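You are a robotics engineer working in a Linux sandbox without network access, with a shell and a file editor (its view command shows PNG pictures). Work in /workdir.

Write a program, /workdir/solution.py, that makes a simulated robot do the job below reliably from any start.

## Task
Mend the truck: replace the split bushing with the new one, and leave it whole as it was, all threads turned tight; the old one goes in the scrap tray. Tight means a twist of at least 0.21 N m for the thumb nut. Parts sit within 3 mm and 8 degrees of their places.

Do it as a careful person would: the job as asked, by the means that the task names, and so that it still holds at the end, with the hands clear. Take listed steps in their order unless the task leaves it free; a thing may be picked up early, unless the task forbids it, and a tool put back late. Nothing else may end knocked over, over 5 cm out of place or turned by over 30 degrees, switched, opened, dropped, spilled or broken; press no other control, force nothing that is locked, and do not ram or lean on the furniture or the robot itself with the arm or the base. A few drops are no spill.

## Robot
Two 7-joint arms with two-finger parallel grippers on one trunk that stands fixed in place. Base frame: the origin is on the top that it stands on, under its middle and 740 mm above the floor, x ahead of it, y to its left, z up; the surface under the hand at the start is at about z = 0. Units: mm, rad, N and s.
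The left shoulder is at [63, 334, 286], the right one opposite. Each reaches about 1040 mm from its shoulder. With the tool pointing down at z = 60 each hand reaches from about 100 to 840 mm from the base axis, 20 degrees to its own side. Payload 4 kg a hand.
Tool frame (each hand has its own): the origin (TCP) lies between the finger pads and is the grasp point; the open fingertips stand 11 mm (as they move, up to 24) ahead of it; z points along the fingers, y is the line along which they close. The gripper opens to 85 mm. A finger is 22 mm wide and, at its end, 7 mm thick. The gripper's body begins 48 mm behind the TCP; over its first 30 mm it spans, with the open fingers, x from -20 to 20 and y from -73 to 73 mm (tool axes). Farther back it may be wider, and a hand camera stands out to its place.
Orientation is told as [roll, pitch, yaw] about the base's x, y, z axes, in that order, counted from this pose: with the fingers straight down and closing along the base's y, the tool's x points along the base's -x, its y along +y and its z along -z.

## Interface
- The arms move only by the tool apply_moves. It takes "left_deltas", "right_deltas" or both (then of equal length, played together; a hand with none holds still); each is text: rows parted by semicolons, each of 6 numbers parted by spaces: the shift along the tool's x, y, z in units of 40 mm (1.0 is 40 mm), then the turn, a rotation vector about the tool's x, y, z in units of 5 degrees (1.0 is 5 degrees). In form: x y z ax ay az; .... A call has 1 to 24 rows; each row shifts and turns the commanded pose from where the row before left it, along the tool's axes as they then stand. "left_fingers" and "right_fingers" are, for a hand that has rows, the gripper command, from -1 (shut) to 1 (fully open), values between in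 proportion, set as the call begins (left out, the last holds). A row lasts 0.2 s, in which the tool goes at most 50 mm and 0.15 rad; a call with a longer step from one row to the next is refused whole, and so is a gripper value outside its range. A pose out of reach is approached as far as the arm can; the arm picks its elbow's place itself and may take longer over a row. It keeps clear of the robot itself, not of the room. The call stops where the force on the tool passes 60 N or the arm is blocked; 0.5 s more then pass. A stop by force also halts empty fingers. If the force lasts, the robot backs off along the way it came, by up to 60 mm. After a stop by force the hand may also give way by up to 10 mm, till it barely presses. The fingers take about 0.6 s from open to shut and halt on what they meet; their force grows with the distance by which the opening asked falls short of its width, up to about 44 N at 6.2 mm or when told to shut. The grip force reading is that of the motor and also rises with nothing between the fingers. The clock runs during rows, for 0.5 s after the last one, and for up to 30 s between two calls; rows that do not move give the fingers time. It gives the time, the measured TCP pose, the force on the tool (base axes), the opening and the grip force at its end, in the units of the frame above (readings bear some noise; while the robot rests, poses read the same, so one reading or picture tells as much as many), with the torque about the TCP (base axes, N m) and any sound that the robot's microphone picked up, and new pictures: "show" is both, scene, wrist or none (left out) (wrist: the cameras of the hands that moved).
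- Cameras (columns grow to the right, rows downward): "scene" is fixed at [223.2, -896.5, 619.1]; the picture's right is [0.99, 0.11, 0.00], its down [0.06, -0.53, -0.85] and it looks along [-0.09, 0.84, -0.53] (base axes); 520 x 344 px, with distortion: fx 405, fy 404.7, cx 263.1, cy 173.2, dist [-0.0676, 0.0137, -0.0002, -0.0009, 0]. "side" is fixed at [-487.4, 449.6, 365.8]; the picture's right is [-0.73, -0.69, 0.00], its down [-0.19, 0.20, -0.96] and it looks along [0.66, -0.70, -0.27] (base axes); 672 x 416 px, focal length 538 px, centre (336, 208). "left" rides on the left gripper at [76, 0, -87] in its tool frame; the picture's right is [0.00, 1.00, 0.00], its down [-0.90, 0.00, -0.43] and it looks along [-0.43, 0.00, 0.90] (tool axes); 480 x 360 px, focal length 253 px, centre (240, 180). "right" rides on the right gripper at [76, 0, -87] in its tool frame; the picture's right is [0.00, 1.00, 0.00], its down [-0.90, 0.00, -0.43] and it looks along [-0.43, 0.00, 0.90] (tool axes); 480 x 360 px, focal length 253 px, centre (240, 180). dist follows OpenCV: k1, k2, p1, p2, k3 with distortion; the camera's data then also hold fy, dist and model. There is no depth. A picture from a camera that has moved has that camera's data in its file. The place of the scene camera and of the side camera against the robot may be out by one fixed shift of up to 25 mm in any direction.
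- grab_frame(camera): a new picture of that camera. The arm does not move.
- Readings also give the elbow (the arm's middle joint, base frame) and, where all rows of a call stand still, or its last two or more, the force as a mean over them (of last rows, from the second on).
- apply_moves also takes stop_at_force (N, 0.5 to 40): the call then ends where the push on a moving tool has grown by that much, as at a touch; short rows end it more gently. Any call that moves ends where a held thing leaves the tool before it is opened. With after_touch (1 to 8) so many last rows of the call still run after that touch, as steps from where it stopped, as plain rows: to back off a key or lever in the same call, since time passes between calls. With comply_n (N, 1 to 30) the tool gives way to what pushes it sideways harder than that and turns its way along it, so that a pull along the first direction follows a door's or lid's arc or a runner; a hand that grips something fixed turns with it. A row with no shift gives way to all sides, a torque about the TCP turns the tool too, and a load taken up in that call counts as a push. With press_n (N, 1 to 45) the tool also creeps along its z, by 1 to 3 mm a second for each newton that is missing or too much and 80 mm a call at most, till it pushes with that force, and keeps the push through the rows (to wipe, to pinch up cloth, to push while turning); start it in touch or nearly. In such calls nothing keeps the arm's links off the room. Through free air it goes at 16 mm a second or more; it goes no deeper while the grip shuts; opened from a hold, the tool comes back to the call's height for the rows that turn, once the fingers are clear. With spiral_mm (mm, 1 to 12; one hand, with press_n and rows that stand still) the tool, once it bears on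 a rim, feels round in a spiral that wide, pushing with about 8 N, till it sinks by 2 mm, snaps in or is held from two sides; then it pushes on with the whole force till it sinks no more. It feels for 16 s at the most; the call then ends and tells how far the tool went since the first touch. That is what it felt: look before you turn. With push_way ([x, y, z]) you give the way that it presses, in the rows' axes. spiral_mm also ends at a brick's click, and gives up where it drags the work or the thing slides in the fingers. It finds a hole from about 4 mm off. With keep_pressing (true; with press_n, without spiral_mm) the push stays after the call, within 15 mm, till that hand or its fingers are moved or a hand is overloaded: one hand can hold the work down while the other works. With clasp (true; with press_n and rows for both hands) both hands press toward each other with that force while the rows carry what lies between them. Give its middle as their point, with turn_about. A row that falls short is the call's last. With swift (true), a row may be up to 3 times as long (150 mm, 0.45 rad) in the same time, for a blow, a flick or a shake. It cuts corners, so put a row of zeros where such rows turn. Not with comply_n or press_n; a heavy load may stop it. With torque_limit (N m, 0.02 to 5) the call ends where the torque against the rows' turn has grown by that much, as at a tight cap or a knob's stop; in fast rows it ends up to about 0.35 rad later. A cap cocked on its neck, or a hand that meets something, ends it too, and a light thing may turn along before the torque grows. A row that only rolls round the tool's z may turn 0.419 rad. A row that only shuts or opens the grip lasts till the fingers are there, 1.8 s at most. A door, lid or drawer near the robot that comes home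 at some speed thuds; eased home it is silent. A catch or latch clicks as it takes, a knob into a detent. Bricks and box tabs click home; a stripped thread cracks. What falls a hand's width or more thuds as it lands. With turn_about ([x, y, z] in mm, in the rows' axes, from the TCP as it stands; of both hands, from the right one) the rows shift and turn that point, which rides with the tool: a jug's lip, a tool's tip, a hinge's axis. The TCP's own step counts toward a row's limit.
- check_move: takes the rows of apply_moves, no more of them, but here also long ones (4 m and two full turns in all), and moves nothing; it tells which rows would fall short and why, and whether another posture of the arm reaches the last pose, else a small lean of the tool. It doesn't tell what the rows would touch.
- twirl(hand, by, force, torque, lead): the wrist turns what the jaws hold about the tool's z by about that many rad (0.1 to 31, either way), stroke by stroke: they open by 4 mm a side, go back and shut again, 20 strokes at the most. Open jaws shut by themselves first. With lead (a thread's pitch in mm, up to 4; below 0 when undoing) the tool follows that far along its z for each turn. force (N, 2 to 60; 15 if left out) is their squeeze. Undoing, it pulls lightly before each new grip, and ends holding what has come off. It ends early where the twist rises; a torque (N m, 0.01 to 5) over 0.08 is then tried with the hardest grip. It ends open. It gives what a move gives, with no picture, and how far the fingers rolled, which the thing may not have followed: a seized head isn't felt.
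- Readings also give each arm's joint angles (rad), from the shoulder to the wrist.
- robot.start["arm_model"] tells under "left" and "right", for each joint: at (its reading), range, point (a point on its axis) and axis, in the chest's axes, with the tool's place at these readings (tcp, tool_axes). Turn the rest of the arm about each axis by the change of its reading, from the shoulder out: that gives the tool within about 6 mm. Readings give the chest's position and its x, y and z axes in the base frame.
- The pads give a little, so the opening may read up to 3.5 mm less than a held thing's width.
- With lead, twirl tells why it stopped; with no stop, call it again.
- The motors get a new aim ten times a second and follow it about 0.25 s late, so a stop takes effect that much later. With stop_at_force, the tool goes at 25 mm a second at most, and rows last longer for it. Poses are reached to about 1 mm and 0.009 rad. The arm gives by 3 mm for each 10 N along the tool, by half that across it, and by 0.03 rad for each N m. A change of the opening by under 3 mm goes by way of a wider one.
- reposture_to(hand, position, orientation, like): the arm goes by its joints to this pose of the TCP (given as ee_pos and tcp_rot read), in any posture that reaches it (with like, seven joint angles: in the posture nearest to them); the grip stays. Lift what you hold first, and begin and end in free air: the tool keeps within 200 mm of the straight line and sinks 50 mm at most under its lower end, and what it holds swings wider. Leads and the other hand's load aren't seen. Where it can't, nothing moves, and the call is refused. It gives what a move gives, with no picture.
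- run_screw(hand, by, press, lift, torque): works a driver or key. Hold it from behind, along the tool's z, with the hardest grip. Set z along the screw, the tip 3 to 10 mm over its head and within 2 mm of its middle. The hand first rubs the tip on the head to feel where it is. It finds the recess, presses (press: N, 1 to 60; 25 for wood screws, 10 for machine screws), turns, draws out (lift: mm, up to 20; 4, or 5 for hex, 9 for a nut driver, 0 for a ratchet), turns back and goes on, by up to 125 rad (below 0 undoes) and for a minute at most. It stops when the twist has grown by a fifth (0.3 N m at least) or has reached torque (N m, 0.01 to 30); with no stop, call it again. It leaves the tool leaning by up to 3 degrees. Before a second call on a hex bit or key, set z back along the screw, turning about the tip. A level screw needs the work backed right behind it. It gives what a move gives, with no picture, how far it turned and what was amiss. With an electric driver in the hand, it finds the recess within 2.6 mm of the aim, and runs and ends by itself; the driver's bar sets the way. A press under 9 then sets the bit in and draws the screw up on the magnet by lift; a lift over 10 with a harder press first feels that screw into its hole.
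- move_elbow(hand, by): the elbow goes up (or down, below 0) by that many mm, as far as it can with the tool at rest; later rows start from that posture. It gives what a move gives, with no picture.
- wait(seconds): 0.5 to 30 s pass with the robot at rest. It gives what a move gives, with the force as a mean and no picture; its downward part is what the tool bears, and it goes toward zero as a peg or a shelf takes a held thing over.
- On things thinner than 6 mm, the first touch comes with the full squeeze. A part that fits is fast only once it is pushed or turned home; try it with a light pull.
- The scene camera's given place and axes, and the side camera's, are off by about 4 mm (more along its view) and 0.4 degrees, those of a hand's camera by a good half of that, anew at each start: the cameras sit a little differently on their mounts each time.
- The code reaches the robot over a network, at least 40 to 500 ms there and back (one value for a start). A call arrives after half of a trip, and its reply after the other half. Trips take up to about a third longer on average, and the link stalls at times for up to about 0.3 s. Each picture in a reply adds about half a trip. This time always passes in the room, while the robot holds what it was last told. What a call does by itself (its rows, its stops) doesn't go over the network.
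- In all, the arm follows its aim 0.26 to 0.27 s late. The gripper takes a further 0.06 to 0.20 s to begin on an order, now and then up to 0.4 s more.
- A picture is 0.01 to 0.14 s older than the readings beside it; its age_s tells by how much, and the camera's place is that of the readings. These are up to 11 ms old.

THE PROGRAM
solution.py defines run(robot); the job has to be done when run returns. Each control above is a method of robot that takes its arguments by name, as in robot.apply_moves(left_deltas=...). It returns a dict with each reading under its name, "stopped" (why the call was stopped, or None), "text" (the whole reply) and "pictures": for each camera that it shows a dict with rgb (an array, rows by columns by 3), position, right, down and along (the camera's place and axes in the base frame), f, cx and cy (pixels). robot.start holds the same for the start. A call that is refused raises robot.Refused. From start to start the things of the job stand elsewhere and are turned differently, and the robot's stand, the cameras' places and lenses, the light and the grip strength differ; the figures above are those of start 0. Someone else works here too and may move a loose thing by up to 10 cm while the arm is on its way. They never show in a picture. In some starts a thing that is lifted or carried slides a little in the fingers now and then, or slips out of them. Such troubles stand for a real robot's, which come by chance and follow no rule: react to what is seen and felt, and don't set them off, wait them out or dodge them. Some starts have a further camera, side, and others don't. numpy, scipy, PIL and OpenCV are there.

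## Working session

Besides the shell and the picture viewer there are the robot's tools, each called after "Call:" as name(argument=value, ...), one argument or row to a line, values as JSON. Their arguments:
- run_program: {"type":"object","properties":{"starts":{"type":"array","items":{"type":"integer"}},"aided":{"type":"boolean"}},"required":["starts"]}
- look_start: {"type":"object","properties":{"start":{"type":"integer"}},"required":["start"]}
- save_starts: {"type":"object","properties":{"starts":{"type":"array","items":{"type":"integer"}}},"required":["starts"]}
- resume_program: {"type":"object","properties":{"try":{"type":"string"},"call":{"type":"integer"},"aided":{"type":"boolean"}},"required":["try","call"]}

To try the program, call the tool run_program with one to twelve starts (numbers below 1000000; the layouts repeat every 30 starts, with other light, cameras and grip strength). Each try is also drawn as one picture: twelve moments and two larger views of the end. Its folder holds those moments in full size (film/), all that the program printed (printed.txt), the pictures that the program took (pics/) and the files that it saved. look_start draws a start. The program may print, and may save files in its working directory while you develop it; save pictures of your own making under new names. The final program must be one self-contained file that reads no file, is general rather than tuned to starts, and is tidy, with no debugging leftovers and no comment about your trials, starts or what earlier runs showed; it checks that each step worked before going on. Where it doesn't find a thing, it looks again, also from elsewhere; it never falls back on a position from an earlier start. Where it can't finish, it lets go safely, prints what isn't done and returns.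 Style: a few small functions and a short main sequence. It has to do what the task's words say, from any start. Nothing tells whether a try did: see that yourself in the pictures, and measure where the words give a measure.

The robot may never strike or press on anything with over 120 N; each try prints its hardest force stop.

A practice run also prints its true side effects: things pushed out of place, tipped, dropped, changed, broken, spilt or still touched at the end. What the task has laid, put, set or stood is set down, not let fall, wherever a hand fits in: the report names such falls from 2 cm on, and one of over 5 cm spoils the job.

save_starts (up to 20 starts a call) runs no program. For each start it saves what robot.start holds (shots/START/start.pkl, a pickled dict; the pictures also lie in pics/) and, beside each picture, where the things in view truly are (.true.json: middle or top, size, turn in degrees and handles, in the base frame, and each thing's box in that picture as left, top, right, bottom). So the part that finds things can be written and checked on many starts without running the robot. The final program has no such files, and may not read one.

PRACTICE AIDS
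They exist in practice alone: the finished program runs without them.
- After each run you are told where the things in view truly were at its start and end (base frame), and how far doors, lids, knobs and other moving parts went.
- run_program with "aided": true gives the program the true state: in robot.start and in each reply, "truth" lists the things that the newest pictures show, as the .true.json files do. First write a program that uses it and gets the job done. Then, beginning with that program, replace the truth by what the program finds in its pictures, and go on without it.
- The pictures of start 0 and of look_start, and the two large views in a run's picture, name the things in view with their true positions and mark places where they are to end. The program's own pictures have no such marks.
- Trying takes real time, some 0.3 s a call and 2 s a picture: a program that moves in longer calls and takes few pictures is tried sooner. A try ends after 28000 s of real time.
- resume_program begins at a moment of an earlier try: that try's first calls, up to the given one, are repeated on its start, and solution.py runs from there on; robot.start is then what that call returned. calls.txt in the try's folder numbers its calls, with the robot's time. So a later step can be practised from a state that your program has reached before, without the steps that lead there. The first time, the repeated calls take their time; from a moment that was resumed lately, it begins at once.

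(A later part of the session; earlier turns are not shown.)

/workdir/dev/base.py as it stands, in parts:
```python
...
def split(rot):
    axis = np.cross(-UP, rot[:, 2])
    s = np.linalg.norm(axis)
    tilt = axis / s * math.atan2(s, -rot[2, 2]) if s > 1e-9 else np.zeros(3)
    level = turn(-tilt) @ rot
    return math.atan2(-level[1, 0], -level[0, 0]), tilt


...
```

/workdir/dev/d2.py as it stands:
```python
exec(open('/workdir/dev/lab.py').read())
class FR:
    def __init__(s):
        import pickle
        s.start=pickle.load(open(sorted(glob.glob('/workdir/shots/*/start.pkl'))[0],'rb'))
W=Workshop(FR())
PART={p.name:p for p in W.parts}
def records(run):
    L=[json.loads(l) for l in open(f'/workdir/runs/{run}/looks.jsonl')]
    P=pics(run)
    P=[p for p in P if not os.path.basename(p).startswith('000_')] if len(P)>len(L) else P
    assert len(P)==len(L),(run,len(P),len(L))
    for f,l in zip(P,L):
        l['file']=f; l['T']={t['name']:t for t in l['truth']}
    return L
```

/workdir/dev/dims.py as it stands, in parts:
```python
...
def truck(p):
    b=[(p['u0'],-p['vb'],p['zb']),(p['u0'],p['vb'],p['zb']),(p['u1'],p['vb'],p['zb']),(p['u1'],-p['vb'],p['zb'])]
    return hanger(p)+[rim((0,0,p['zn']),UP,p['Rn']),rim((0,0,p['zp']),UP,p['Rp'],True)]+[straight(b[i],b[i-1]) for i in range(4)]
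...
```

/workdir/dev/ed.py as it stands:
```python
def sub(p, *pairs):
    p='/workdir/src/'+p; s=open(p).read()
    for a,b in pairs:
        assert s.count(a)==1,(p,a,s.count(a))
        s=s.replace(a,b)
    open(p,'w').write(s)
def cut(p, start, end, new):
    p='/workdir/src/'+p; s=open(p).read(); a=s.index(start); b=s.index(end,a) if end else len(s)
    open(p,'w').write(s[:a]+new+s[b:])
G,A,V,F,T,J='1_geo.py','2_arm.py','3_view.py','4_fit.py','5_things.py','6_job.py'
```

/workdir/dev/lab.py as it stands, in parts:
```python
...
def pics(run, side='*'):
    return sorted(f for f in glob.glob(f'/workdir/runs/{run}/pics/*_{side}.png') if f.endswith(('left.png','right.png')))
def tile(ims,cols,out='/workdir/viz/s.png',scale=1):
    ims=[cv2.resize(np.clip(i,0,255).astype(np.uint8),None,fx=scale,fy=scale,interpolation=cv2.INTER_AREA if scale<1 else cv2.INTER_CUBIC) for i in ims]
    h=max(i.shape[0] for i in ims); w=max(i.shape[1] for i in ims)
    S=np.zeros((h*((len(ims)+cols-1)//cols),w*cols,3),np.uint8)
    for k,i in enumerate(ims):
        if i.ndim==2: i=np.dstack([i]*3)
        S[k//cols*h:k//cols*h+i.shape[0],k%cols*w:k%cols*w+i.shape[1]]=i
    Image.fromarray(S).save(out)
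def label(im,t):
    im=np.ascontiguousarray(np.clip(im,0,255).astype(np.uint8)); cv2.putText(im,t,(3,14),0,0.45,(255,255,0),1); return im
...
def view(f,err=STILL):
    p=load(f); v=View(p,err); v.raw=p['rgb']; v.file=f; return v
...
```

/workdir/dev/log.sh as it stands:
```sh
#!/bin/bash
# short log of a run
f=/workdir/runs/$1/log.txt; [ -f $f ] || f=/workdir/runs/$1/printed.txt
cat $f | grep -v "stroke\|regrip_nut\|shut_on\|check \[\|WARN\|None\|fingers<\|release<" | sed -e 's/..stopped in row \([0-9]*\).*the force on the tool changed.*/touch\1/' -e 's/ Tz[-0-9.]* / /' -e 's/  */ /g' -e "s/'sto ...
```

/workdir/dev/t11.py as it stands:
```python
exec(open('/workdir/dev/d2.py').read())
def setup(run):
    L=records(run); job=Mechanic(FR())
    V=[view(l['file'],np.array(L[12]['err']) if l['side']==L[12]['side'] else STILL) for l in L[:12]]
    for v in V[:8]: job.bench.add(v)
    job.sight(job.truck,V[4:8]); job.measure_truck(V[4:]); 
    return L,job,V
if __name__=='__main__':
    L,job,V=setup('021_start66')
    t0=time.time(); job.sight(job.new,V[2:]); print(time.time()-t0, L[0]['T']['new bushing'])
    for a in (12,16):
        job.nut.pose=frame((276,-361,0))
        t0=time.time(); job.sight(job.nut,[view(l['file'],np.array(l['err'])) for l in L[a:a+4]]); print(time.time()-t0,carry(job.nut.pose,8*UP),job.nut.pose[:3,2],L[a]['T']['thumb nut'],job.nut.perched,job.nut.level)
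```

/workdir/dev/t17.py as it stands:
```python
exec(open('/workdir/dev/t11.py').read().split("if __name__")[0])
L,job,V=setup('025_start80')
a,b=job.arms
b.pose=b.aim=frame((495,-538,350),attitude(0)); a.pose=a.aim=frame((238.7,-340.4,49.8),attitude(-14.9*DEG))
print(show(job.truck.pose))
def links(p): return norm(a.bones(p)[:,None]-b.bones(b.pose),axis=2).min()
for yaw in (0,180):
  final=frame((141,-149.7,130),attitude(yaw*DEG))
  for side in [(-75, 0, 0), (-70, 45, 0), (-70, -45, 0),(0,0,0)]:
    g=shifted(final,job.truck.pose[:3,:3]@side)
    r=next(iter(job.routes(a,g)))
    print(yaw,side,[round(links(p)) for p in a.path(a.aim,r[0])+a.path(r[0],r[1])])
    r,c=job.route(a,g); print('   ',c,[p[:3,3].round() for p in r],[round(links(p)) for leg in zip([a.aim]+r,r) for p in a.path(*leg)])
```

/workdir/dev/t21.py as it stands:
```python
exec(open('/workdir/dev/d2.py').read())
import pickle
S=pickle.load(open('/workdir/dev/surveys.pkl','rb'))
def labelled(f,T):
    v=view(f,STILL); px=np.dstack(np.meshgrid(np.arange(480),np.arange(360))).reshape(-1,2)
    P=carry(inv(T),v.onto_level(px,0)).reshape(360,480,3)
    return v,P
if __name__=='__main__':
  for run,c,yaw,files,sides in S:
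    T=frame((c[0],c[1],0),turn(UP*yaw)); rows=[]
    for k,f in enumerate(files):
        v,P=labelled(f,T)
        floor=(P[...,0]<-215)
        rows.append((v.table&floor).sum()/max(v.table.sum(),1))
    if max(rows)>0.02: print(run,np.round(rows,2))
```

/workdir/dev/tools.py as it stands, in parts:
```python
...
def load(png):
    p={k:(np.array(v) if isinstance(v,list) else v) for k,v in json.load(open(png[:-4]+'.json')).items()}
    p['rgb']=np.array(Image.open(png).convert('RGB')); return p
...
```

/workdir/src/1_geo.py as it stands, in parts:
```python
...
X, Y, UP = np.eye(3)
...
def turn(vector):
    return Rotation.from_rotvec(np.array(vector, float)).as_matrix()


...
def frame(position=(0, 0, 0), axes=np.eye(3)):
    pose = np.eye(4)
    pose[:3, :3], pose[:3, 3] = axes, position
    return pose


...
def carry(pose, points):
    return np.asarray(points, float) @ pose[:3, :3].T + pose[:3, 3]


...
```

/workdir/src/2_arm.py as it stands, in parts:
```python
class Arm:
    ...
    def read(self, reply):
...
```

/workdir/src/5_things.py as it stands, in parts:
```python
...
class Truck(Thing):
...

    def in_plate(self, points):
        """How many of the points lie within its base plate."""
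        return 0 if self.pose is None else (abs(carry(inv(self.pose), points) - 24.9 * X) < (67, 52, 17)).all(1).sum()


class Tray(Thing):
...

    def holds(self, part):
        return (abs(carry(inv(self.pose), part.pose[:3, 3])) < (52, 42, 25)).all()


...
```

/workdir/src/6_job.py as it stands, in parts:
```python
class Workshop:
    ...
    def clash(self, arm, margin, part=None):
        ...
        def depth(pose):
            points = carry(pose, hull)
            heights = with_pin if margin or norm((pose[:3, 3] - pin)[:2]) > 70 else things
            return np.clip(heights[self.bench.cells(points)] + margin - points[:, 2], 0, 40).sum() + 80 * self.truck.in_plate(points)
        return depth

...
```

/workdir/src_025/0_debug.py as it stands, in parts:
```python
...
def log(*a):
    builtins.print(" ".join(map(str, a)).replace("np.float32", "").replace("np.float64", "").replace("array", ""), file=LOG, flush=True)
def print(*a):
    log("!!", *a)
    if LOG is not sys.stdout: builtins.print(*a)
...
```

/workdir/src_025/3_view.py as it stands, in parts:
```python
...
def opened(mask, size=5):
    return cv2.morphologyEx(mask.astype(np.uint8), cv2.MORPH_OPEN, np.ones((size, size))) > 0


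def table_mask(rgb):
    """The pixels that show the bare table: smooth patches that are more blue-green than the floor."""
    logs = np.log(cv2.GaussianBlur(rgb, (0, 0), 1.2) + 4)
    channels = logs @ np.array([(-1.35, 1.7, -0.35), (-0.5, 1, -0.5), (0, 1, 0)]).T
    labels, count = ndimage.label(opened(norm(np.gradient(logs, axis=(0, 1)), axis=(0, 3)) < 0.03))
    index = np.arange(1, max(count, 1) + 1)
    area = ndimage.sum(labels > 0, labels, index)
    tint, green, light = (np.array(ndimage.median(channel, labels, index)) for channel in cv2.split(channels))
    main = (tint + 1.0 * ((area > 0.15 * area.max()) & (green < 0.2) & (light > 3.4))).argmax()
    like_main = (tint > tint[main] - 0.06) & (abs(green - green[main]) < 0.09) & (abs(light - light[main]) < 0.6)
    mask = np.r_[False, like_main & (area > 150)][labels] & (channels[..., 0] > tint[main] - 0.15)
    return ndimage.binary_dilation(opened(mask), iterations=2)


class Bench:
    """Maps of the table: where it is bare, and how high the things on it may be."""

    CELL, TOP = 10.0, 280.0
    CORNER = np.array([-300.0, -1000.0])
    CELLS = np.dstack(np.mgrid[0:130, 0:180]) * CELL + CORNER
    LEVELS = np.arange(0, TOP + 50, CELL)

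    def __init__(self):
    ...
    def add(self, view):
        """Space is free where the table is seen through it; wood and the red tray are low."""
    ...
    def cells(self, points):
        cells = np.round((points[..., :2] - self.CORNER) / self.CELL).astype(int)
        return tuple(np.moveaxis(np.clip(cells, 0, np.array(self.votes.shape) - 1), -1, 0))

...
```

```bash
cd /workdir && cat > dev/t23.py <<'E'
exec(open('/workdir/dev/t21.py').read().split("if __name__")[0])
R=[]
for run,c,yaw,files,sides in S:
    T=frame((c[0],c[1],0),turn(UP*yaw))
    for k,f in enumerate(files):
        v,P=labelled(f,T); rgb=v.tone**2
        logs = np.log(cv2.GaussianBlur(rgb, (0, 0), 1.2) + 4)
        smooth=opened(norm(np.gradient(logs, axis=(0, 1)), axis=(0, 3)) < 0.03)
        lab,n=ndimage.label(smooth); big=(np.bincount(lab.ravel())>3000)[lab]&smooth
        tab=v.table&(P[...,0]>-190)&smooth
        fl=big&(P[...,0]<-215)&(logs[...,1]>3.9)&(logs[...,2]-logs[...,0]>-0.35)
        R.append((run,k,logs[tab][::7].astype(np.float16),logs[fl][::7].astype(np.float16)))
pickle.dump(R,open('/tmp/R.pkl','wb'))
E
python3 dev/t23.py; cat > dev/t24.py <<'E'
import pickle, numpy as np
np.set_printoptions(suppress=True,precision=3,linewidth=200)
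R=pickle.load(open('/tmp/R.pkl','rb'))
from scipy.optimize import minimize
A=[];B=[]
for run,k,t,f in R:
    t=t.astype(float);f=f.astype(float); m=np.median(t,axis=0); A.append(t-m);B.append(f-m)
a=np.concatenate(A);b=np.concatenate(B); print(len(a),len(b))
def rep(w):
    print(w,'table',np.percentile(a@w,[0.3,1,3,10,50,75,90,99]),'floor',np.percentile(b@w,[10,50,90,97,99,99.7]))
    print('   worst view floor medians',np.sort([np.median(x@w) for x in B if len(x)>300])[::-1][:8],'worst table p5',np.sort([np.percentile(x@w,5) for x in A])[:8])
rep(np.array((-1.35,1.7,-0.35)))
X=np.r_[a[::20],b[::5]];y=np.r_[np.ones(len(a[::20])),-np.ones(len(b[::5]))]
r=minimize(lambda w:np.logaddexp(0,-y*(X@w[:3]+w[3])).mean(),np.zeros(4)); w=r.x/abs(r.x[0])*1.35; print(r.x,w); rep(w[:3])
print('abs tint of table',np.percentile([np.median(t.astype(float)@(-1.35,1.7,-0.35)) for _,_,t,_ in R],[0,5,50,95,100]))
E
python3 dev/t24.py
```

```text
3538759 928510
[-1.35  1.7  -0.35] table [-0.05  -0.039 -0.031 -0.021 -0.001  0.01   0.02   0.038] floor [-0.191 -0.168 -0.124 -0.098 -0.058 -0.033]
   worst view floor medians [-0.072 -0.114 -0.121 -0.121 -0.124 -0.124 -0.124 -0.128] worst table p5 [-0.165 -0.131 -0.05  -0.045 -0.045 -0.044 -0.043 -0.043]
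[-147.181  173.915  -50.849   14.524] [-1.35   1.595 -0.466  0.133]
[-1.35   1.595 -0.466] table [-0.094 -0.078 -0.06  -0.039 -0.001  0.018  0.036  0.068] floor [-0.28  -0.238 -0.203 -0.191 -0.18  -0.167]
   worst view floor medians [-0.169 -0.178 -0.187 -0.188 -0.191 -0.191 -0.193 -0.193] worst table p5 [-0.236 -0.212 -0.094 -0.093 -0.093 -0.092 -0.09  -0.089]
abs tint of table [0.036 0.08  0.149 0.221 0.311]
```

```bash
cd /workdir && cat > dev/t25.py <<'E'
exec(open('/workdir/dev/t21.py').read().split("if __name__")[0])
exec(open('/workdir/src_025/3_view.py').read().split('def table_mask')[1].split('class Bench')[0].join(['def old_mask','']))
res=[];ims=[]
for run,c,yaw,files,sides in S:
    T=frame((c[0],c[1],0),turn(UP*yaw))
    more=pics(run)[8::9][:5]
    for k,f in enumerate(files+more):
        v,P=labelled(f,T); o=old_mask(v.tone**2); floor=(P[...,0]<-215); n=max((o&~floor).sum(),1)
        res.append(((v.table&floor).sum()/n,(o&~floor&~v.table).sum()/n,(v.table&~o).sum()/n,f))
A=np.array([r[:3] for r in res]); print(len(A)); print(np.percentile(A,[50,90,99,100],axis=0))
for j in range(3):
    for i in np.argsort(-A[:,j])[:4]:
        v=view(res[i][3]); o=old_mask(v.tone**2); im=v.raw.astype(float)
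        im[v.table&o]=0.6*im[v.table&o]+[0,70,0]; im[v.table&~o]=0.5*im[v.table&~o]+[0,0,150]; im[~v.table&o]=0.5*im[~v.table&o]+[150,0,0]
        ims.append(label(im,res[i][3].split('runs/')[1]))
tile(ims,4,scale=0.66)
E
python3 - <<'E'
exec(open('dev/ed.py').read())
cut(V,'def table_mask','class Bench','''def table_mask(rgb):
    """The pixels that show the bare table: smooth, and darker and more blue-green than the floor."""
    logs = np.log(cv2.GaussianBlur(rgb, (0, 0), 1.2) + 4)
    channels = cv2.GaussianBlur(logs, (0, 0), 1.0) @ np.array([(-1.35, 1.7, -0.35), (-0.5, 1, -0.5), (0, 1, 0)]).T
    smooth = opened(norm(np.gradient(logs, axis=(0, 1)), axis=(0, 3)) < 0.03)
    samples = channels[opened(smooth, 25) & (channels[..., 1] < 0.2) & (channels[..., 2] > 3.4)]
    if not len(samples):
        return smooth & False
    typical = np.median(samples[samples[:, 0] > np.percentile(samples[:, 0], 93) - 0.07], axis=0)
    tint, green, light = cv2.split(channels - typical)
    like = (tint > -0.08) & (tint - 0.22 * light > -0.12) & (abs(green) < 0.09) & (abs(light) < 0.6)
    return ndimage.binary_dilation(opened(smooth & like, 7), iterations=2)


''')
E
python3 dev/t25.py
```

```text
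541
[[0.   0.   0.  ]
 [0.   0.01 0.  ]
 [0.   0.02 0.01]
 [0.04 0.16 0.04]]
```

View /workdir/viz/s.png

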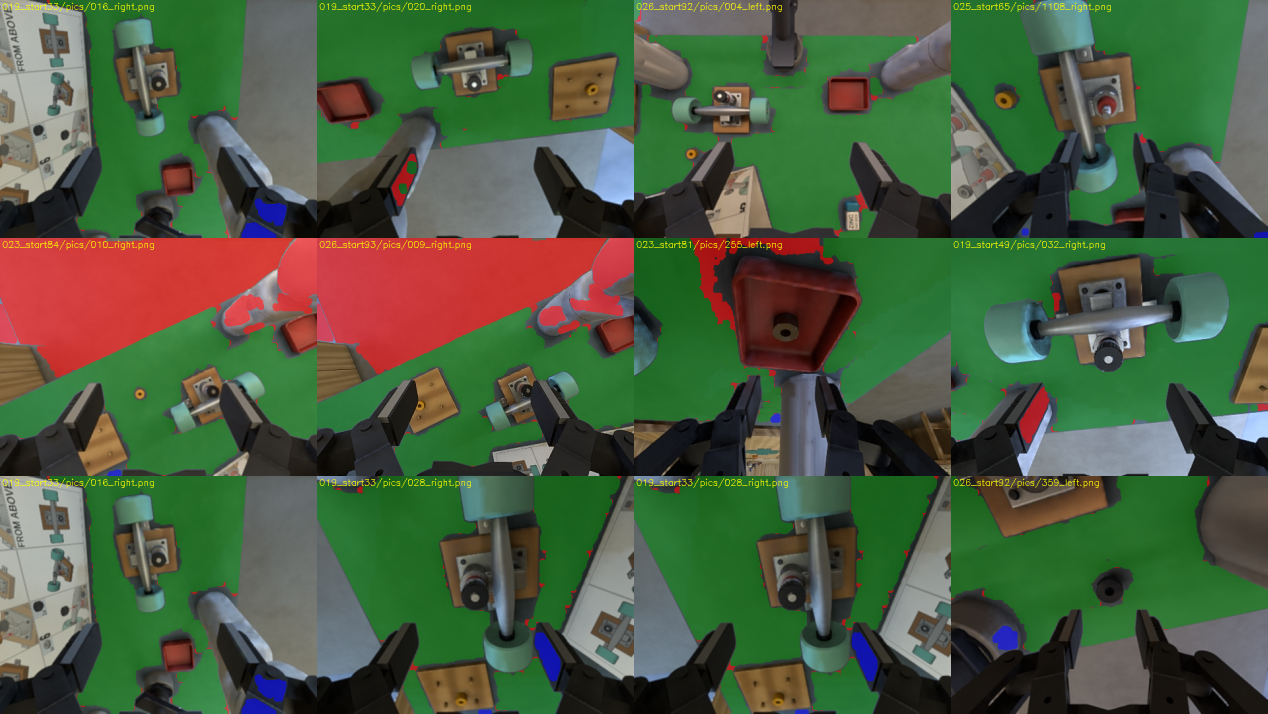

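```bash
cd /workdir && cat > dev/t26.py <<'E'
exec(open('/workdir/dev/t21.py').read().split("if __name__")[0])
out=[]
for run,c,yaw,files,sides in S:
    T=frame((c[0],c[1],0),turn(UP*yaw)); b=Bench()
    first=sorted(glob.glob(f'/workdir/runs/{run}/pics/000_left.png')+glob.glob(f'/workdir/runs/{run}/pics/000_right.png'))
    for f in first+files: b.add(view(f))
    uv=carry(inv(T),np.insert(b.CELLS,2,0,axis=2))
    out.append(f"{run[9:]}:{uv[b.bare][:,0].min():.0f}/{uv[b.bare][:,0].max():.0f}/{b.bare.sum()}")
print(' '.join(out))
E
python3 dev/t26.py; bash dev/log.sh 026_start90 | awk '/== put on cone/{f=1} f{print; n++} n>44{exit}' | sed -e 's/new\[[^ ]* [^ ]* [^ ]* //' -e 's/hanger\[[^ ]* [^ ]* [^ ]* //' -e 's/ washer.*//' | cut -c1-170
```

```text
94:-202/520/7081 93:-194/520/6646 92:-200/510/7151 91:-200/510/7021 90:-190/520/7275 89:-194/513/6790 88:-200/510/7217 87:-202/534/7041 86:-202/520/5996 85:-194/520/6600 111:-200/510/6945 110:-200/510/6871 80:-200/510/6924 78:-194/520/7124 74:-194/513/6334 72:-194/513/6062 66:-194/520/7334 65:-202/513/7104 63:-194/513/6583 60:-190/520/6553 84:-202/520/7266 83:-202/520/6753 81:-190/520/6931 79:-202/513/6776 77:-194/513/6844 76:-194/520/7277 75:-194/520/6958 73:-194/513/6481 70:-202/520/6530 71:-202/520/7166 69:-194/513/6607 68:-194/513/6323 67:-194/513/6835 64:-194/513/7059 62:-190/520/6995 61:-190/510/6968 58:-190/510/7082 42:-194/520/6288 39:-202/513/7205 49:-194/520/6561 44:-202/513/6471 37:-202/513/6460 36:-202/513/6767 34:-194/520/5850 33:-194/513/6275
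== put on cone bushing
 chosen, cost 6, clash 0 0 top 152 legs 3 way -0
 431.1 travel<hover_over l 2 [ 215.8 -151. 152. ] e[ 0.8 -0.9 -0.4] y0.2 t13.9 F[-0.9 0.3 -0.1] w36.1 
 434.1 travel<hover_over l 11 [160.1 40.8 151.7] e[-0.7 1.4 -0.7] y74.9 t0.2 F[0.2 0. 1.2] w36.1 
 435.5 travel<hover_over l 3 [159.6 39.4 85.5] e[-1.2 0. 0.7] y74.8 t0.2 F[ 0.1 -0.2 -0.3] w36.1 
 look cone[161, 40, 6]y-179t0
 find cone bushing in 1: [0.94, 0.92, 0.48, 0.43] [160.6 39.2 0.3] [0. 0. 0.]
 438.4 sound<pick l 3 [159. 39.9 59.8] e[-1.6 0.7 0.4] y74.8 t0.2 F[1.1 0.1 0.5] w41.9 
 441.5 slide<sound l 12 [160.5 39.2 22.4] e[ 0. -0.2 4. ] y74.9 t0.1 F[0.4 0.1 1.2] w42.5 touch12
 442.7 slide<sound l 3 [160.5 39.3 22.5] e[-0.1 0.1 4.1] y74.9 t0.1 F[-0.7 -0.1 -0.2] w41.9 touch2
 level 0.3 -> 0.1
 444.2 pick<take l 4 [160.5 39.2 30.9] e[-0.1 -0.1 -0.3] y74.9 t0.1 F[-0.3 0.3 0.3] w41.9 
 445.6 pick<take l 3 [159.7 39. 24.7] e[-0.9 -0.3 -0.5] y74.9 t0.2 F[-0.1 0.1 0.3] w41.9 
!! Trying again: the fingers have missed the cone bushing.
 451.2 travel<orbit l 3 [159.8 38.8 169. ] e[-0.7 -0.8 -1. ] y74.9 t0.1 F[ 0.2 0.2 -0.3] w41.9 
 452.5 travel<orbit l 3 [160. 38.7 169.7] e[-0.6 -0.6 -0.3] y64.2 t0.2 F[0.7 0.3 0.1] w41.9 
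 look cone[110, 102, 6]y-180t0
 456.3 travel<orbit l 12 [160.8 38.6 170.3] e[ 0.2 -0.7 0.3] y154.1 t0.1 F[ 0.1 -0.1 -0.5] w41.9 
 look cone[110, 102, 6]y-180t0
 458.7 travel<orbit l 4 [162.6 39.5 287.5] e[ 1.9 0.4 -2.6] y154.0 t0.1 F[-0.9 0.1 -0.2] w41.9 
 461.8 travel<orbit l 12 [160.7 38.8 291.5] e[ 0.1 -0.5 1.4] y-115.7 t0.1 F[-0.5 -0.1 1. ] w41.9 
 463.3 travel<orbit l 4 [161.9 37.9 169.1] e[ 1.3 -1.4 -0.9] y-115.8 t0.3 F[0.2 0.9 0.3] w41.9 
 look cone[110, 102, 6]y-180t0
 find cone bushing in 3: [0.97, 0.97, 0.94, 0.93, 0.93, 0.93] [109.8 101.6 0.2] [ 0. -0. 0.]
 chosen, cost 36, clash 0 32 top 320 legs 3 way 0
 472.1 travel<hover_over l 5 [159.9 37.1 320.2] e[-1.1 -1.8 0.5] y-115.8 t0.1 F[-0.3 0.4 0. ] w41.9 
 475.1 travel<hover_over l 11 [111.9 102.3 320.4] e[0.1 1.3 0.7] y164.8 t5.2 F[ 0.2 -0.2 0.2] w41.9 
 477.3 travel<hover_over l 7 [111. 99.8 87.7] e[-0.8 -1.2 1.6] y164.9 t5.2 F[ 0.1 -0.7 0.2] w41.9 
 look cone[110, 102, 6]y-180t0
 find cone bushing in 1: [0.96, 0.95, 0.48, 0.44] [108.7 102.2 -1.8] [0. 0. 0.]
 480.1 sound<pick l 3 [110.4 101.7 59.3] e[-0.3 0.1 1.1] y164.9 t5.2 F[0.8 0.4 0.4] w41.9 
 481.8 slide<sound l 11 [110.5 101.1 50.2] e[-0.4 -0.7 30.9] y164.8 t5.2 F[ 0.2 -0.2 1.6] w42.4 touch4
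 482.9 slide<sound l 9 [110.5 101.1 50.1] e[-0.1 0.1 30.8] y164.9 t5.2 F[0.1 0.4 1.8] w42.4 touch2
 level -1.8 -> 26.8
!! Trying again: something beside the cone bushing is in the fingers' way.
 487.1 travel<orbit l 3 [110.8 101.6 169.7] e[ 0.3 -0.2 -0.3] y164.8 t5.1 F[-0.2 -0.6 -0.5] w42.1 
 488.6 travel<orbit l 4 [107.9 102.4 170.1] e[-0.8 0.2 0.1] y147.1 t0.1 F[ 0.9 0.7 -0.3] w42.1 
 look cone[110, 102, 6]y-180t0
 491.0 travel<orbit l 5 [107.7 102.3 321. ] e[-0.8 0.1 1. ] y147.2 t0.2 F[-0.6 -0.3 0. ] w42.1 
 496.4 travel<orbit l 23 [107.2 102.6 319.7] e[-1.5 0.4 -0.3] y-32.9 t0.2 F[ 0.8 0.7 -0.8] w42.1 
 499.6 travel<orbit l 0 [108.1 102.7 320. ] e[-0.2 0.4 0.1] y-32.9 t0.2 F[-0.5 -0.6 0.3] w42.1 
 501.3 travel<orbit l 5 [109.5 103. 168.8] e[ 0.8 0.8 -1.2] y-32.9 t0.0 F[-0.9 0.7 -0.7] w42.1 
 look cone[110, 102, 6]y-180t0
 find cone bushing in 2: [0.97, 0.92, 0.92, 0.92, 0.92, 0.92] [109.8 101.7 0.3] [0. 0. 0.]
 chosen, cost 26, clash 0 31 top 170 legs 3 way 0
```

```bash
cd /workdir && python3 - <<'E'
exec(open('dev/ed.py').read())
sub(T,('''    def in_plate(self, points):
        """How many of the points lie within its base plate."""
        return 0 if self.pose is None else (abs(carry(inv(self.pose), points) - 24.9 * X) < (67, 52, 17)).all(1).sum()
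''','''    def blocks(self, points):
        """Which of the points lie within its base plate."""
        return (abs(carry(inv(self.pose), points) - 24.9 * X) < (68, 53, 17)).all(1)
'''),
('''    def holds(self, part):''','''    def blocks(self, points):
        """Which of the points lie within its walls."""
        local = abs(carry(inv(self.pose), points))
        return (local < (62, 52, 30)).all(1) & (local[:, :2] > (46, 36)).any(1)

    def holds(self, part):'''))
sub(J,('''            return np.clip(heights[self.bench.cells(points)] + margin - points[:, 2], 0, 40).sum() + 80 * self.truck.in_plate(points)
''','''            blocked = sum(fixture.blocks(points).sum() for fixture in (self.truck, self.tray) if fixture.pose is not None)
            return np.clip(heights[self.bench.cells(points)] + margin - points[:, 2], 0, 40).sum() + 80 * blocked
'''))
E
bash dev/log.sh 026_start90 | awk '/== put on cone/{f=1} /== put on thick/{f=0} f' | grep "chosen\|level\|sound<\|!!" | cut -c1-110; echo; bash dev/log.sh 026_start93 | awk '/== take off thumb/{f=1} /== take off thick/{f=0} f' | tail -22 | sed -e 's/new\[[^ ]* [^ ]* [^ ]* //' -e 's/hanger\[[^ ]* [^ ]* [^ ]* //' | cut -c1-150; echo;  bash dev/log.sh 026_start94 | awk '/== put on new/{f=1} /== put on wheel/{f=0} f' | grep -v "travel<\|chosen" | sed -e 's/ hanger\[.*//' | cut -c1-150 | head -70
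```

```text
 chosen, cost 6, clash 0 0 top 152 legs 3 way -0
 438.4 sound<pick l 3 [159. 39.9 59.8] e[-1.6 0.7 0.4] y74.8 t0.2 F[1.1 0.1 0.5] w41.9 
 level 0.3 -> 0.1
!! Trying again: the fingers have missed the cone bushing.
 chosen, cost 36, clash 0 32 top 320 legs 3 way 0
 480.1 sound<pick l 3 [110.4 101.7 59.3] e[-0.3 0.1 1.1] y164.9 t5.2 F[0.8 0.4 0.4] w41.9 
 level -1.8 -> 26.8
!! Trying again: something beside the cone bushing is in the fingers' way.
 chosen, cost 26, clash 0 31 top 170 legs 3 way 0
 511.0 sound<pick l 3 [111.6 101.1 59.7] e[-0.3 0.4 1.1] y-29.9 t4.9 F[0.2 0.4 1. ] w42.1 
 level -1.4 -> 26.0
!! Trying again: something beside the cone bushing is in the fingers' way.
 chosen, cost 142, clash 47 141 top 170 legs 3 way 0
 542.6 sound<pick l 3 [105.4 99.3 58.4] e[-0.5 -0.2 0.1] y-150.2 t10.0 F[ 0.5 -0.7 0.6] w41.8 
 level -2.3 -> 24.5
!! Trying again: something beside the cone bushing is in the fingers' way.
 chosen, cost 176, clash 0 31 top 170 legs 3 way 0
 574.7 sound<pick l 3 [112.8 101.9 59.6] e[0.8 0.6 0.3] y-14.7 t4.9 F[-0.5 -0.6 0. ] w41.8 
 level -0.7 -> 26.5
!! Trying again: something beside the cone bushing is in the fingers' way.
 chosen, cost 181, clash 0 32 top 170 legs 3 way 0
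 602.0 sound<pick l 3 [110.2 101.9 57.7] e[-0.1 0.6 0.2] y150.0 t5.1 F[-0.5 -0.5 0.9] w42.1 
 level -2.5 -> 26.3
!! Trying again: something beside the cone bushing is in the fingers' way.
 chosen, cost 170, clash 80 130 top 320 legs 3 way 0
 644.9 sound<pick l 3 [109.9 100.9 58.6] e[-0.1 0.1 0.5] y104.9 t5.0 F[ 0.3 0. -0.4] w42.1 
 level -1.8 -> -0.2
 chosen, cost 7, clash 0 2 top 315 legs 3 way -0

 170.7 unscrew<take r 5 [ 275.7 -360.5 119.4] e[ 0.3 -0.1 -4.9] y-68.0 t0.1 F[-0.6 0.1 0.7] w29.3 touch3
 183.3 unscrew<take r 5 [ 275.5 -360.4 125.3] e[-0.3 -0.1 0. ] y-67.8 t0.1 F[0.3 1. 0.2] w30.3 
 184.8 unscrew<take r 4 [ 276.4 -359.5 139.6] e[0.7 0.8 0.3] y-67.7 t0.1 F[ 0.4 -0.3 -0.1] w30.3 H[-0.6 0.4 23.6]t0 
 chosen, cost 46, clash 0 0 top 169 legs 3 way 0
 186.3 leave_pin<park r 3 [ 259.5 -441.6 138.7] e[ 1.3 -0.2 -0.7] y-67.8 t0.1 F[ 0.1 -0.4 -0.5] w30.3 H[-0.5 0.3 23.7]t0 
 chosen, cost 76, clash 0 0 top 139 legs 3 way 0
 189.8 travel<park r 8 [ 59.6 -582.9 140.9] e[-0.4 -2.9 1.7] y-119.9 t0.3 F[0.1 0.1 0.6] w30.3 H[-0.3 -0.4 22.9]t0 
 191.2 travel<park r 3 [ 61.2 -581.2 66.9] e[ 1.2 -1.2 1. ] y-119.9 t0.0 F[-0.8 -0.4 0.2] w30.3 H[ 0.1 -0.3 22.9]t0 
 192.4 set_down<park r 2 [ 60.7 -579.7 61.4] e[0.7 0.3 0.5] y-119.9 t0.0 F[ 0. -0.1 -0.1] w30.3 H[-0.1 0.4 23.4]t0 
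 195.3 slide<set_down r 11 [ 59.1 -579. 22.9] e[-1.1 0.9 -0.2] y-119.9 t0.0 F[ 0.9 -0.2 0.1] w30.3 H[-0. -0.1 22.9]t0 
 196.8 set_down<park r 4 [ 59.7 -578.9 65.4] e[-0.3 1.1 -0.5] y-120.0 t0.0 F[-0.8 0. -1. ] w30.3 H[ 0.1 0.3 23.4]t0 
!! Trying again: the thumb nut does not come to rest where it should.
 chosen, cost 68, clash 0 0 top 126 legs 3 way 0
 199.9 travel<park r 3 [ 60. -580.5 125.7] e[ 0.1 -0.8 -0.2] y-119.9 t0.0 F[ 0. -0.5 0.1] w30.3 H[ 0.4 -0.2 23.7]t0 
 204.1 travel<park r 16 [ 542. -519.8 127.3] e[2. 0.2 1.4] y-59.9 t0.1 F[0.5 0.3 0.6] w30.3 H[-0.2 -0.1 23.3]t0 
 209.0 travel<park r 0 [ 540.3 -519.8 125.9] e[-0.3 0.1 -0.4] y-59.7 t0.1 F[ 0.2 0.5 -0.5] w30.3 H[-0.1 -0.4 23.9]t0 
 210.3 travel<park r 3 [ 540.3 -520. 66.3] e[0.3 0. 0.4] y-60.2 t0.2 F[-0.3 -0.4 0. ] w30.3 H[ 0.1 -0.4 23.3]t0 
 211.4 set_down<park r 2 [ 540.2 -519.9 61.2] e[0.2 0.1 0.3] y-60.2 t0.1 F[ 0. 0.2 -1.1] w30.3 H[ 0. -0.3 23.2]t0 
 214.0 slide<set_down r 11 [ 539.7 -520.5 31.3] e[-0.4 -0.6 8.3] y-60.2 t0.1 F[-0.3 1. -0.2] w30.3 H[ 0.3 0.5 23.3]t0 touch10
 215.2 slide<set_down r 4 [ 539.6 -520.5 31.3] e[-0. -0.3 8.3] y-60.2 t0.1 F[-0.3 -0.5 -0.2] w30.3 H[ 0.2 0.5 23.3]t0 touch2
 look cone[276, -361, 68]y-44t3 washer[276, -361, 77]y-43t3 nut[540, -520, 8]y-155t0 split[276, -361, 48]y-45t2
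 find thumb nut in 1: [0.92, 0.88] [ 539.8 -519.3 1.2] [0. 0. 0.]

== put on new bushing
 look new[507, -648, 18]y177t0
 find new bushing in 1: [0.91, 0.89] [ 506.8 -648.3 6.7] [0. 0. 0.]
 386.9 sound<pick r 4 [ 505.1 -649. 65.7] e[-0.2 0.8 -0.9] y-135.1 t4.8 F[ 0.3 -0.2 0.8] w42.1 
 389.6 slide<sound r 13 [ 505.2 -649.5 33. ] e[-0.2 0.1 13.7] y-135.1 t4.8 F[-0.2 0.2 1. ] w42.1 touch11
 390.7 slide<sound r 5 [ 505.3 -649.5 33. ] e[ 0.2 -0.1 13.7] y-135.1 t4.8 F[0.8 0.3 0.9] w42.1 touch2
 level 6.7 -> 9.7
 392.1 pick<take r 4 [ 505.9 -647.9 41.4] e[-0.3 1. -0.3] y-135.1 t4.9 F[-0.5 0.5 0.5] w42.1 
 393.1 pick<take r 2 [ 506.2 -649. 41.5] e[-0. -0.1 -0.2] y-135.1 t4.9 F[ 0.3 0.5 -0.1] w42.1 
 394.3 pick<take r 3 [ 505.9 -648.7 35.9] e[-0.3 0.2 0.2] y-134.7 t5.1 F[-0.2 0.2 -0.3] w42.1 
 398.1 slide<pick r 7 [ 505.3 -650.2 60.8] e[-0.6 -1. 0. ] y-134.7 t5.1 F[-0.4 0.5 0.9] w24.7 H[ 0.5 0.4 17.9]t0 
!! Trying again: the new bushing has slipped out of the fingers.
 look new[456, -598, 8]y-176t0
 look new[456, -598, 8]y-176t0
 look new[456, -598, 8]y-176t0
 look new[456, -598, 8]y-176t0
 find new bushing in 4: [0.98, 0.93, 0.93, 0.93, 0.92, 0.92] [ 456.6 -597.7 0.2] [0. 0. 0.]
 look new[456, -598, 8]y-176t0
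 find new bushing in 1: [0.96, 0.96] [ 456.7 -598.2 0.8] [0. 0. 0.]
 438.9 sound<pick r 3 [ 456.5 -595.5 60. ] e[-0.8 0.7 -0.8] y75.3 t4.9 F[0.8 0.1 0.4] w42.1 
 441.4 slide<sound r 12 [ 458. -596.8 31. ] e[ 0.7 -0.9 11.7] y75.3 t4.9 F[-0.5 0.9 0.1] w42.1 touch10
 442.9 slide<sound r 4 [ 456.1 -595.8 23.1] e[-1.7 0.7 3.8] y75.3 t4.9 F[ 0.1 -0.8 0.9] w42.1 touch4
 443.9 slide<sound r 2 [ 456.3 -596. 23.1] e[0.2 0. 3.8] y75.3 t4.9 F[-0.1 -0.8 0.8] w42.1 touch2
 level 0.8 -> -0.2
 445.3 pick<take r 4 [ 457.1 -595.4 32.4] e[-0.2 0.4 0.6] y75.3 t4.9 F[-0.4 0.2 0.4] w42.1 
 446.5 pick<take r 3 [ 457. -595. 26.3] e[-0.3 0.8 0.5] y74.8 t4.9 F[-0.1 0.3 0.5] w42.1 
 450.3 slide<pick r 7 [ 456.7 -595.2 49.3] e[-0.3 0.5 -1.6] y74.8 t4.9 F[ 0.7 -0.3 -0.7] w24.3 H[ 1.2 -0.1 19.5]t0 
 454.9 thread<mount r 3 [ 278.4 -356.8 134.7] e[ 0.2 2. -0.5] y45.1 t4.9 F[-0.6 0.4 -0.2] w23.6 H[ 0.5 0.2 15.8]t0 
 look new[277, -358, 119]y153t0
 grip new bushing [([ 2.2, -0.4])]
 456.7 slide<find_pin r 5 [ 277.4 -358.7 124.3] e[-0.7 -0.6 -0.1] y45.1 t4.9 F[0.4 0. 0. ] w23.6 H[ 0.6 0.1 15.4]t0 
 457.7 find_pin<thread r 2 [ 276.2 -360.8 123. ] e[ 0. -0.7 -1.1] y45.1 t5.0 F[ 0.4 -0.2 0. ] w23.6 H[ 0.4 0. 15.1]t1 
 458.7 find_pin<thread r 2 [ 275.3 -361.1 123.1] e[-0.9 -1. -1. ] y45.1 t5.0 F[ 0. -0.1 -0.3] w23.6 H[ 0.2 0.3 15.2]t1 
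 459.8 find_pin<thread r 2 [ 275.3 -361. 123.1] e[-0.9 -0.9 -1. ] y45.1 t5.0 F[-0.6 0.4 -0.6] w23.6 H[ 0.3 0.2 15.2]t1 
 461.9 find_pin<thread r 8 [ 275.7 -360.9 117.9] e[-0.2 -0.6 2.1] y45.1 t5.0 F[-0.7 -0.1 0.4] w23.6 H[ 0.7 0.5 15. ]t1 touch8
 462.9 slide<thread r 24 [ 275.8 -360.9 117.9] e[ 0.3 0. 47.5] y45.1 t4.9 F[-0.2 -0.2 -0.2] w23.6 H[ 0.8 0.5 15. ]t1 touch2
 464.1 slide<thread r 24 [ 275.8 -360.8 117.9] e[ 0.1 0.2 47.5] y45.1 t4.9 F[0.8 0.5 0.6] w23.6 H[ 0.8 0.5 15. ]t0 touch3
 465.2 slide<thread r 24 [ 277.1 -360.6 117.4] e[ 1.1 0.1 47. ] y45.1 t4.9 F[-0.4 -0.2 -0.1] w23.6 H[ 0.5 -0.2 15.5]t0 touch3
 467.0 slide<thread r 6 [ 276.6 -360.6 135.3] e[-0.4 0.1 0.2] y45.1 t4.9 F[-0.3 -0.1 -0.1] w23.6 H[ 0.8 0.2 15.4]t1 
 468.3 leave_pin<park r 3 [ 257.4 -442. 135.7] e[-1.8 -0. 0.6] y45.1 t5.0 F[0.3 0.1 0.1] w23.6 H[ 1. -0.4 15.9]t1 
 475.7 slide<set_down r 11 [ 578.3 -420.1 24.8] e[-1. -1. 1.9] y60.2 t4.8 F[-1.2 0. -0.9] w23.6 H[ 1. 0.2 15.9]t0 touch11
 477.0 slide<set_down r 2 [ 578.5 -420. 24.7] e[0.6 0.1 1.8] y60.2 t4.7 F[0.4 0.7 0.3] w23.6 H[ 0.7 -0.5 15.8]t0 touch2
 look new[578, -422, 8]y168t0
 find new bushing in 1: [0.98, 0.97] [ 578.3 -422.2 0.3] [0. 0. 0.]
!! Trying again: the new bushing does not go down the kingpin.
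 look new[578, -422, 8]y168t0
 look new[578, -422, 8]y168t0
 look new[578, -422, 8]y168t0
 look new[578, -422, 8]y168t0
 find new bushing in 4: [0.94, 0.92, 0.92, 0.91, 0.91, 0.91] [ 578.1 -422. 0.3] [0. 0. 0.]
 look new[622, -463, 8]y162t0
 find new bushing in 1: [0.98, 0.97] [ 622.8 -463.3 -0.6] [0. 0. 0.]
 look new[622, -463, 8]y162t0
 find new bushing in 1: [0.96, 0.95] [ 622.7 -463.7 -0.7] [0. 0. 0.]
 510.3 sound<pick r 3 [ 623.5 -465.7 58.1] e[-0.2 -0.2 -1.1] y-60.0 t5.1 F[ 0.1 1.1 -0.7] w42.2 
 513.2 slide<sound r 11 [ 622.8 -465. 23.3] e[-0.9 0.2 4. ] y-60.0 t5.1 F[-0.8 -0.8 0.6] w42.2 touch11
 514.4 slide<sound r 3 [ 622.9 -464.9 23.3] e[0.3 0.3 4. ] y-60.0 t5.1 F[-0.5 1. 0.2] w42.2 touch3
 level -0.7 -> 0.0
 515.8 pick<take r 4 [ 622.2 -464.8 31.4] e[-1.4 0.4 -0.6] y-60.0 t4.9 F[-0.2 0. 1. ] w42.2 
 516.8 pick<take r 2 [ 623.4 -464.8 31.4] e[-0.2 0.4 -0.6] y-60.0 t4.9 F[-0.4 0.9 -0.2] w42.2 
 518.0 pick<take r 3 [ 623.6 -464.8 26.2] e[0. 0.4 0.2] y-60.0 t5.0 F[ 0.1 -0.4 0.4] w42.2 
 521.8 slide<pick r 7 [ 624.2 -466.2 51.6] e[ 0.6 -1. 0.5] y-60.0 t5.0 F[-0.1 -0.4 0.2] w24.5 H[ 0. -0.4 18.7]t0 
 535.3 thread<mount r 3 [ 278.6 -361.1 132.9] e[ 1.1 -1.6 -1.9] y45.1 t5.2 F[ 0.1 0.6 -0.8] w24.5 H[ 0.7 -0.2 19. ]t0 
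 look new[277, -363, 114]y-94t0
 grip new bushing [([-0.9, -0.4])]
 537.1 slide<find_pin r 5 [ 277.3 -360.1 125.3] e[-0.5 -0.3 0.3] y45.1 t5.3 F[0.3 0.2 0.4] w24.5 H[-0.1 0.2 18.4]t0 
 538.1 find_pin<thread r 2 [ 277.2 -358.1 124.2] e[-0.1 0.7 0.5] y45.0 t4.9 F[-0.7 0.3 0.1] w24.5 H[-0.1 0.3 18.3]t0 
 540.1 find_pin<thread r 8 [ 276.9 -358.6 119.3] e[-0.4 -0. 3.4] y45.0 t4.9 F[ 0.2 -1.7 0. ] w24.5 H[ 0.8 0.4 18.4]t0 touch7
 545.3 wiggle<find_pin r 23 [ 277.2 -358.6 116.9] e[ 0.3 -0. 1.1] y45.0 t4.9 F[-0.3 -2.2 0.6] w24.5 H[ 0.2 -0.1 19. ]t0 
 550.7 slide<thread r 24 [ 276.5 -359.4 68.5] e[-0.3 -0.2 -0.4] y45.1 t4.8 F[1.3 0.3 0.4] w24.5 H[ 0.6 -0. 18.6]t0 
```

```bash
cd /workdir && cat src/*.py > solution.py && python3 -c "import ast;ast.parse(open('solution.py').read())" && python3 dev/t17.py | head -2 | cut -c1-100; rm -rf src_027; cp -r src src_027; df -h /workdir | tail -1
```

```text
       find truck in 4: [0.84, 0.84, 0.79, 0.77, 0.67, 0.64] [ 140.  -149.6    0. ] [ 0.   0.  -0.1]
       truck [ 140.1 -149.7    0. ] [ 0.   0.  -0.1] 0.80748874 [-0.05 -0.04  0.03] [-0.01  0.01  0.
/dev/vda        252G  3.0G   79G   4% /Exception ignored on flushing sys.stdout:
BrokenPipeError: [Errno 32] Broken pipe
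```

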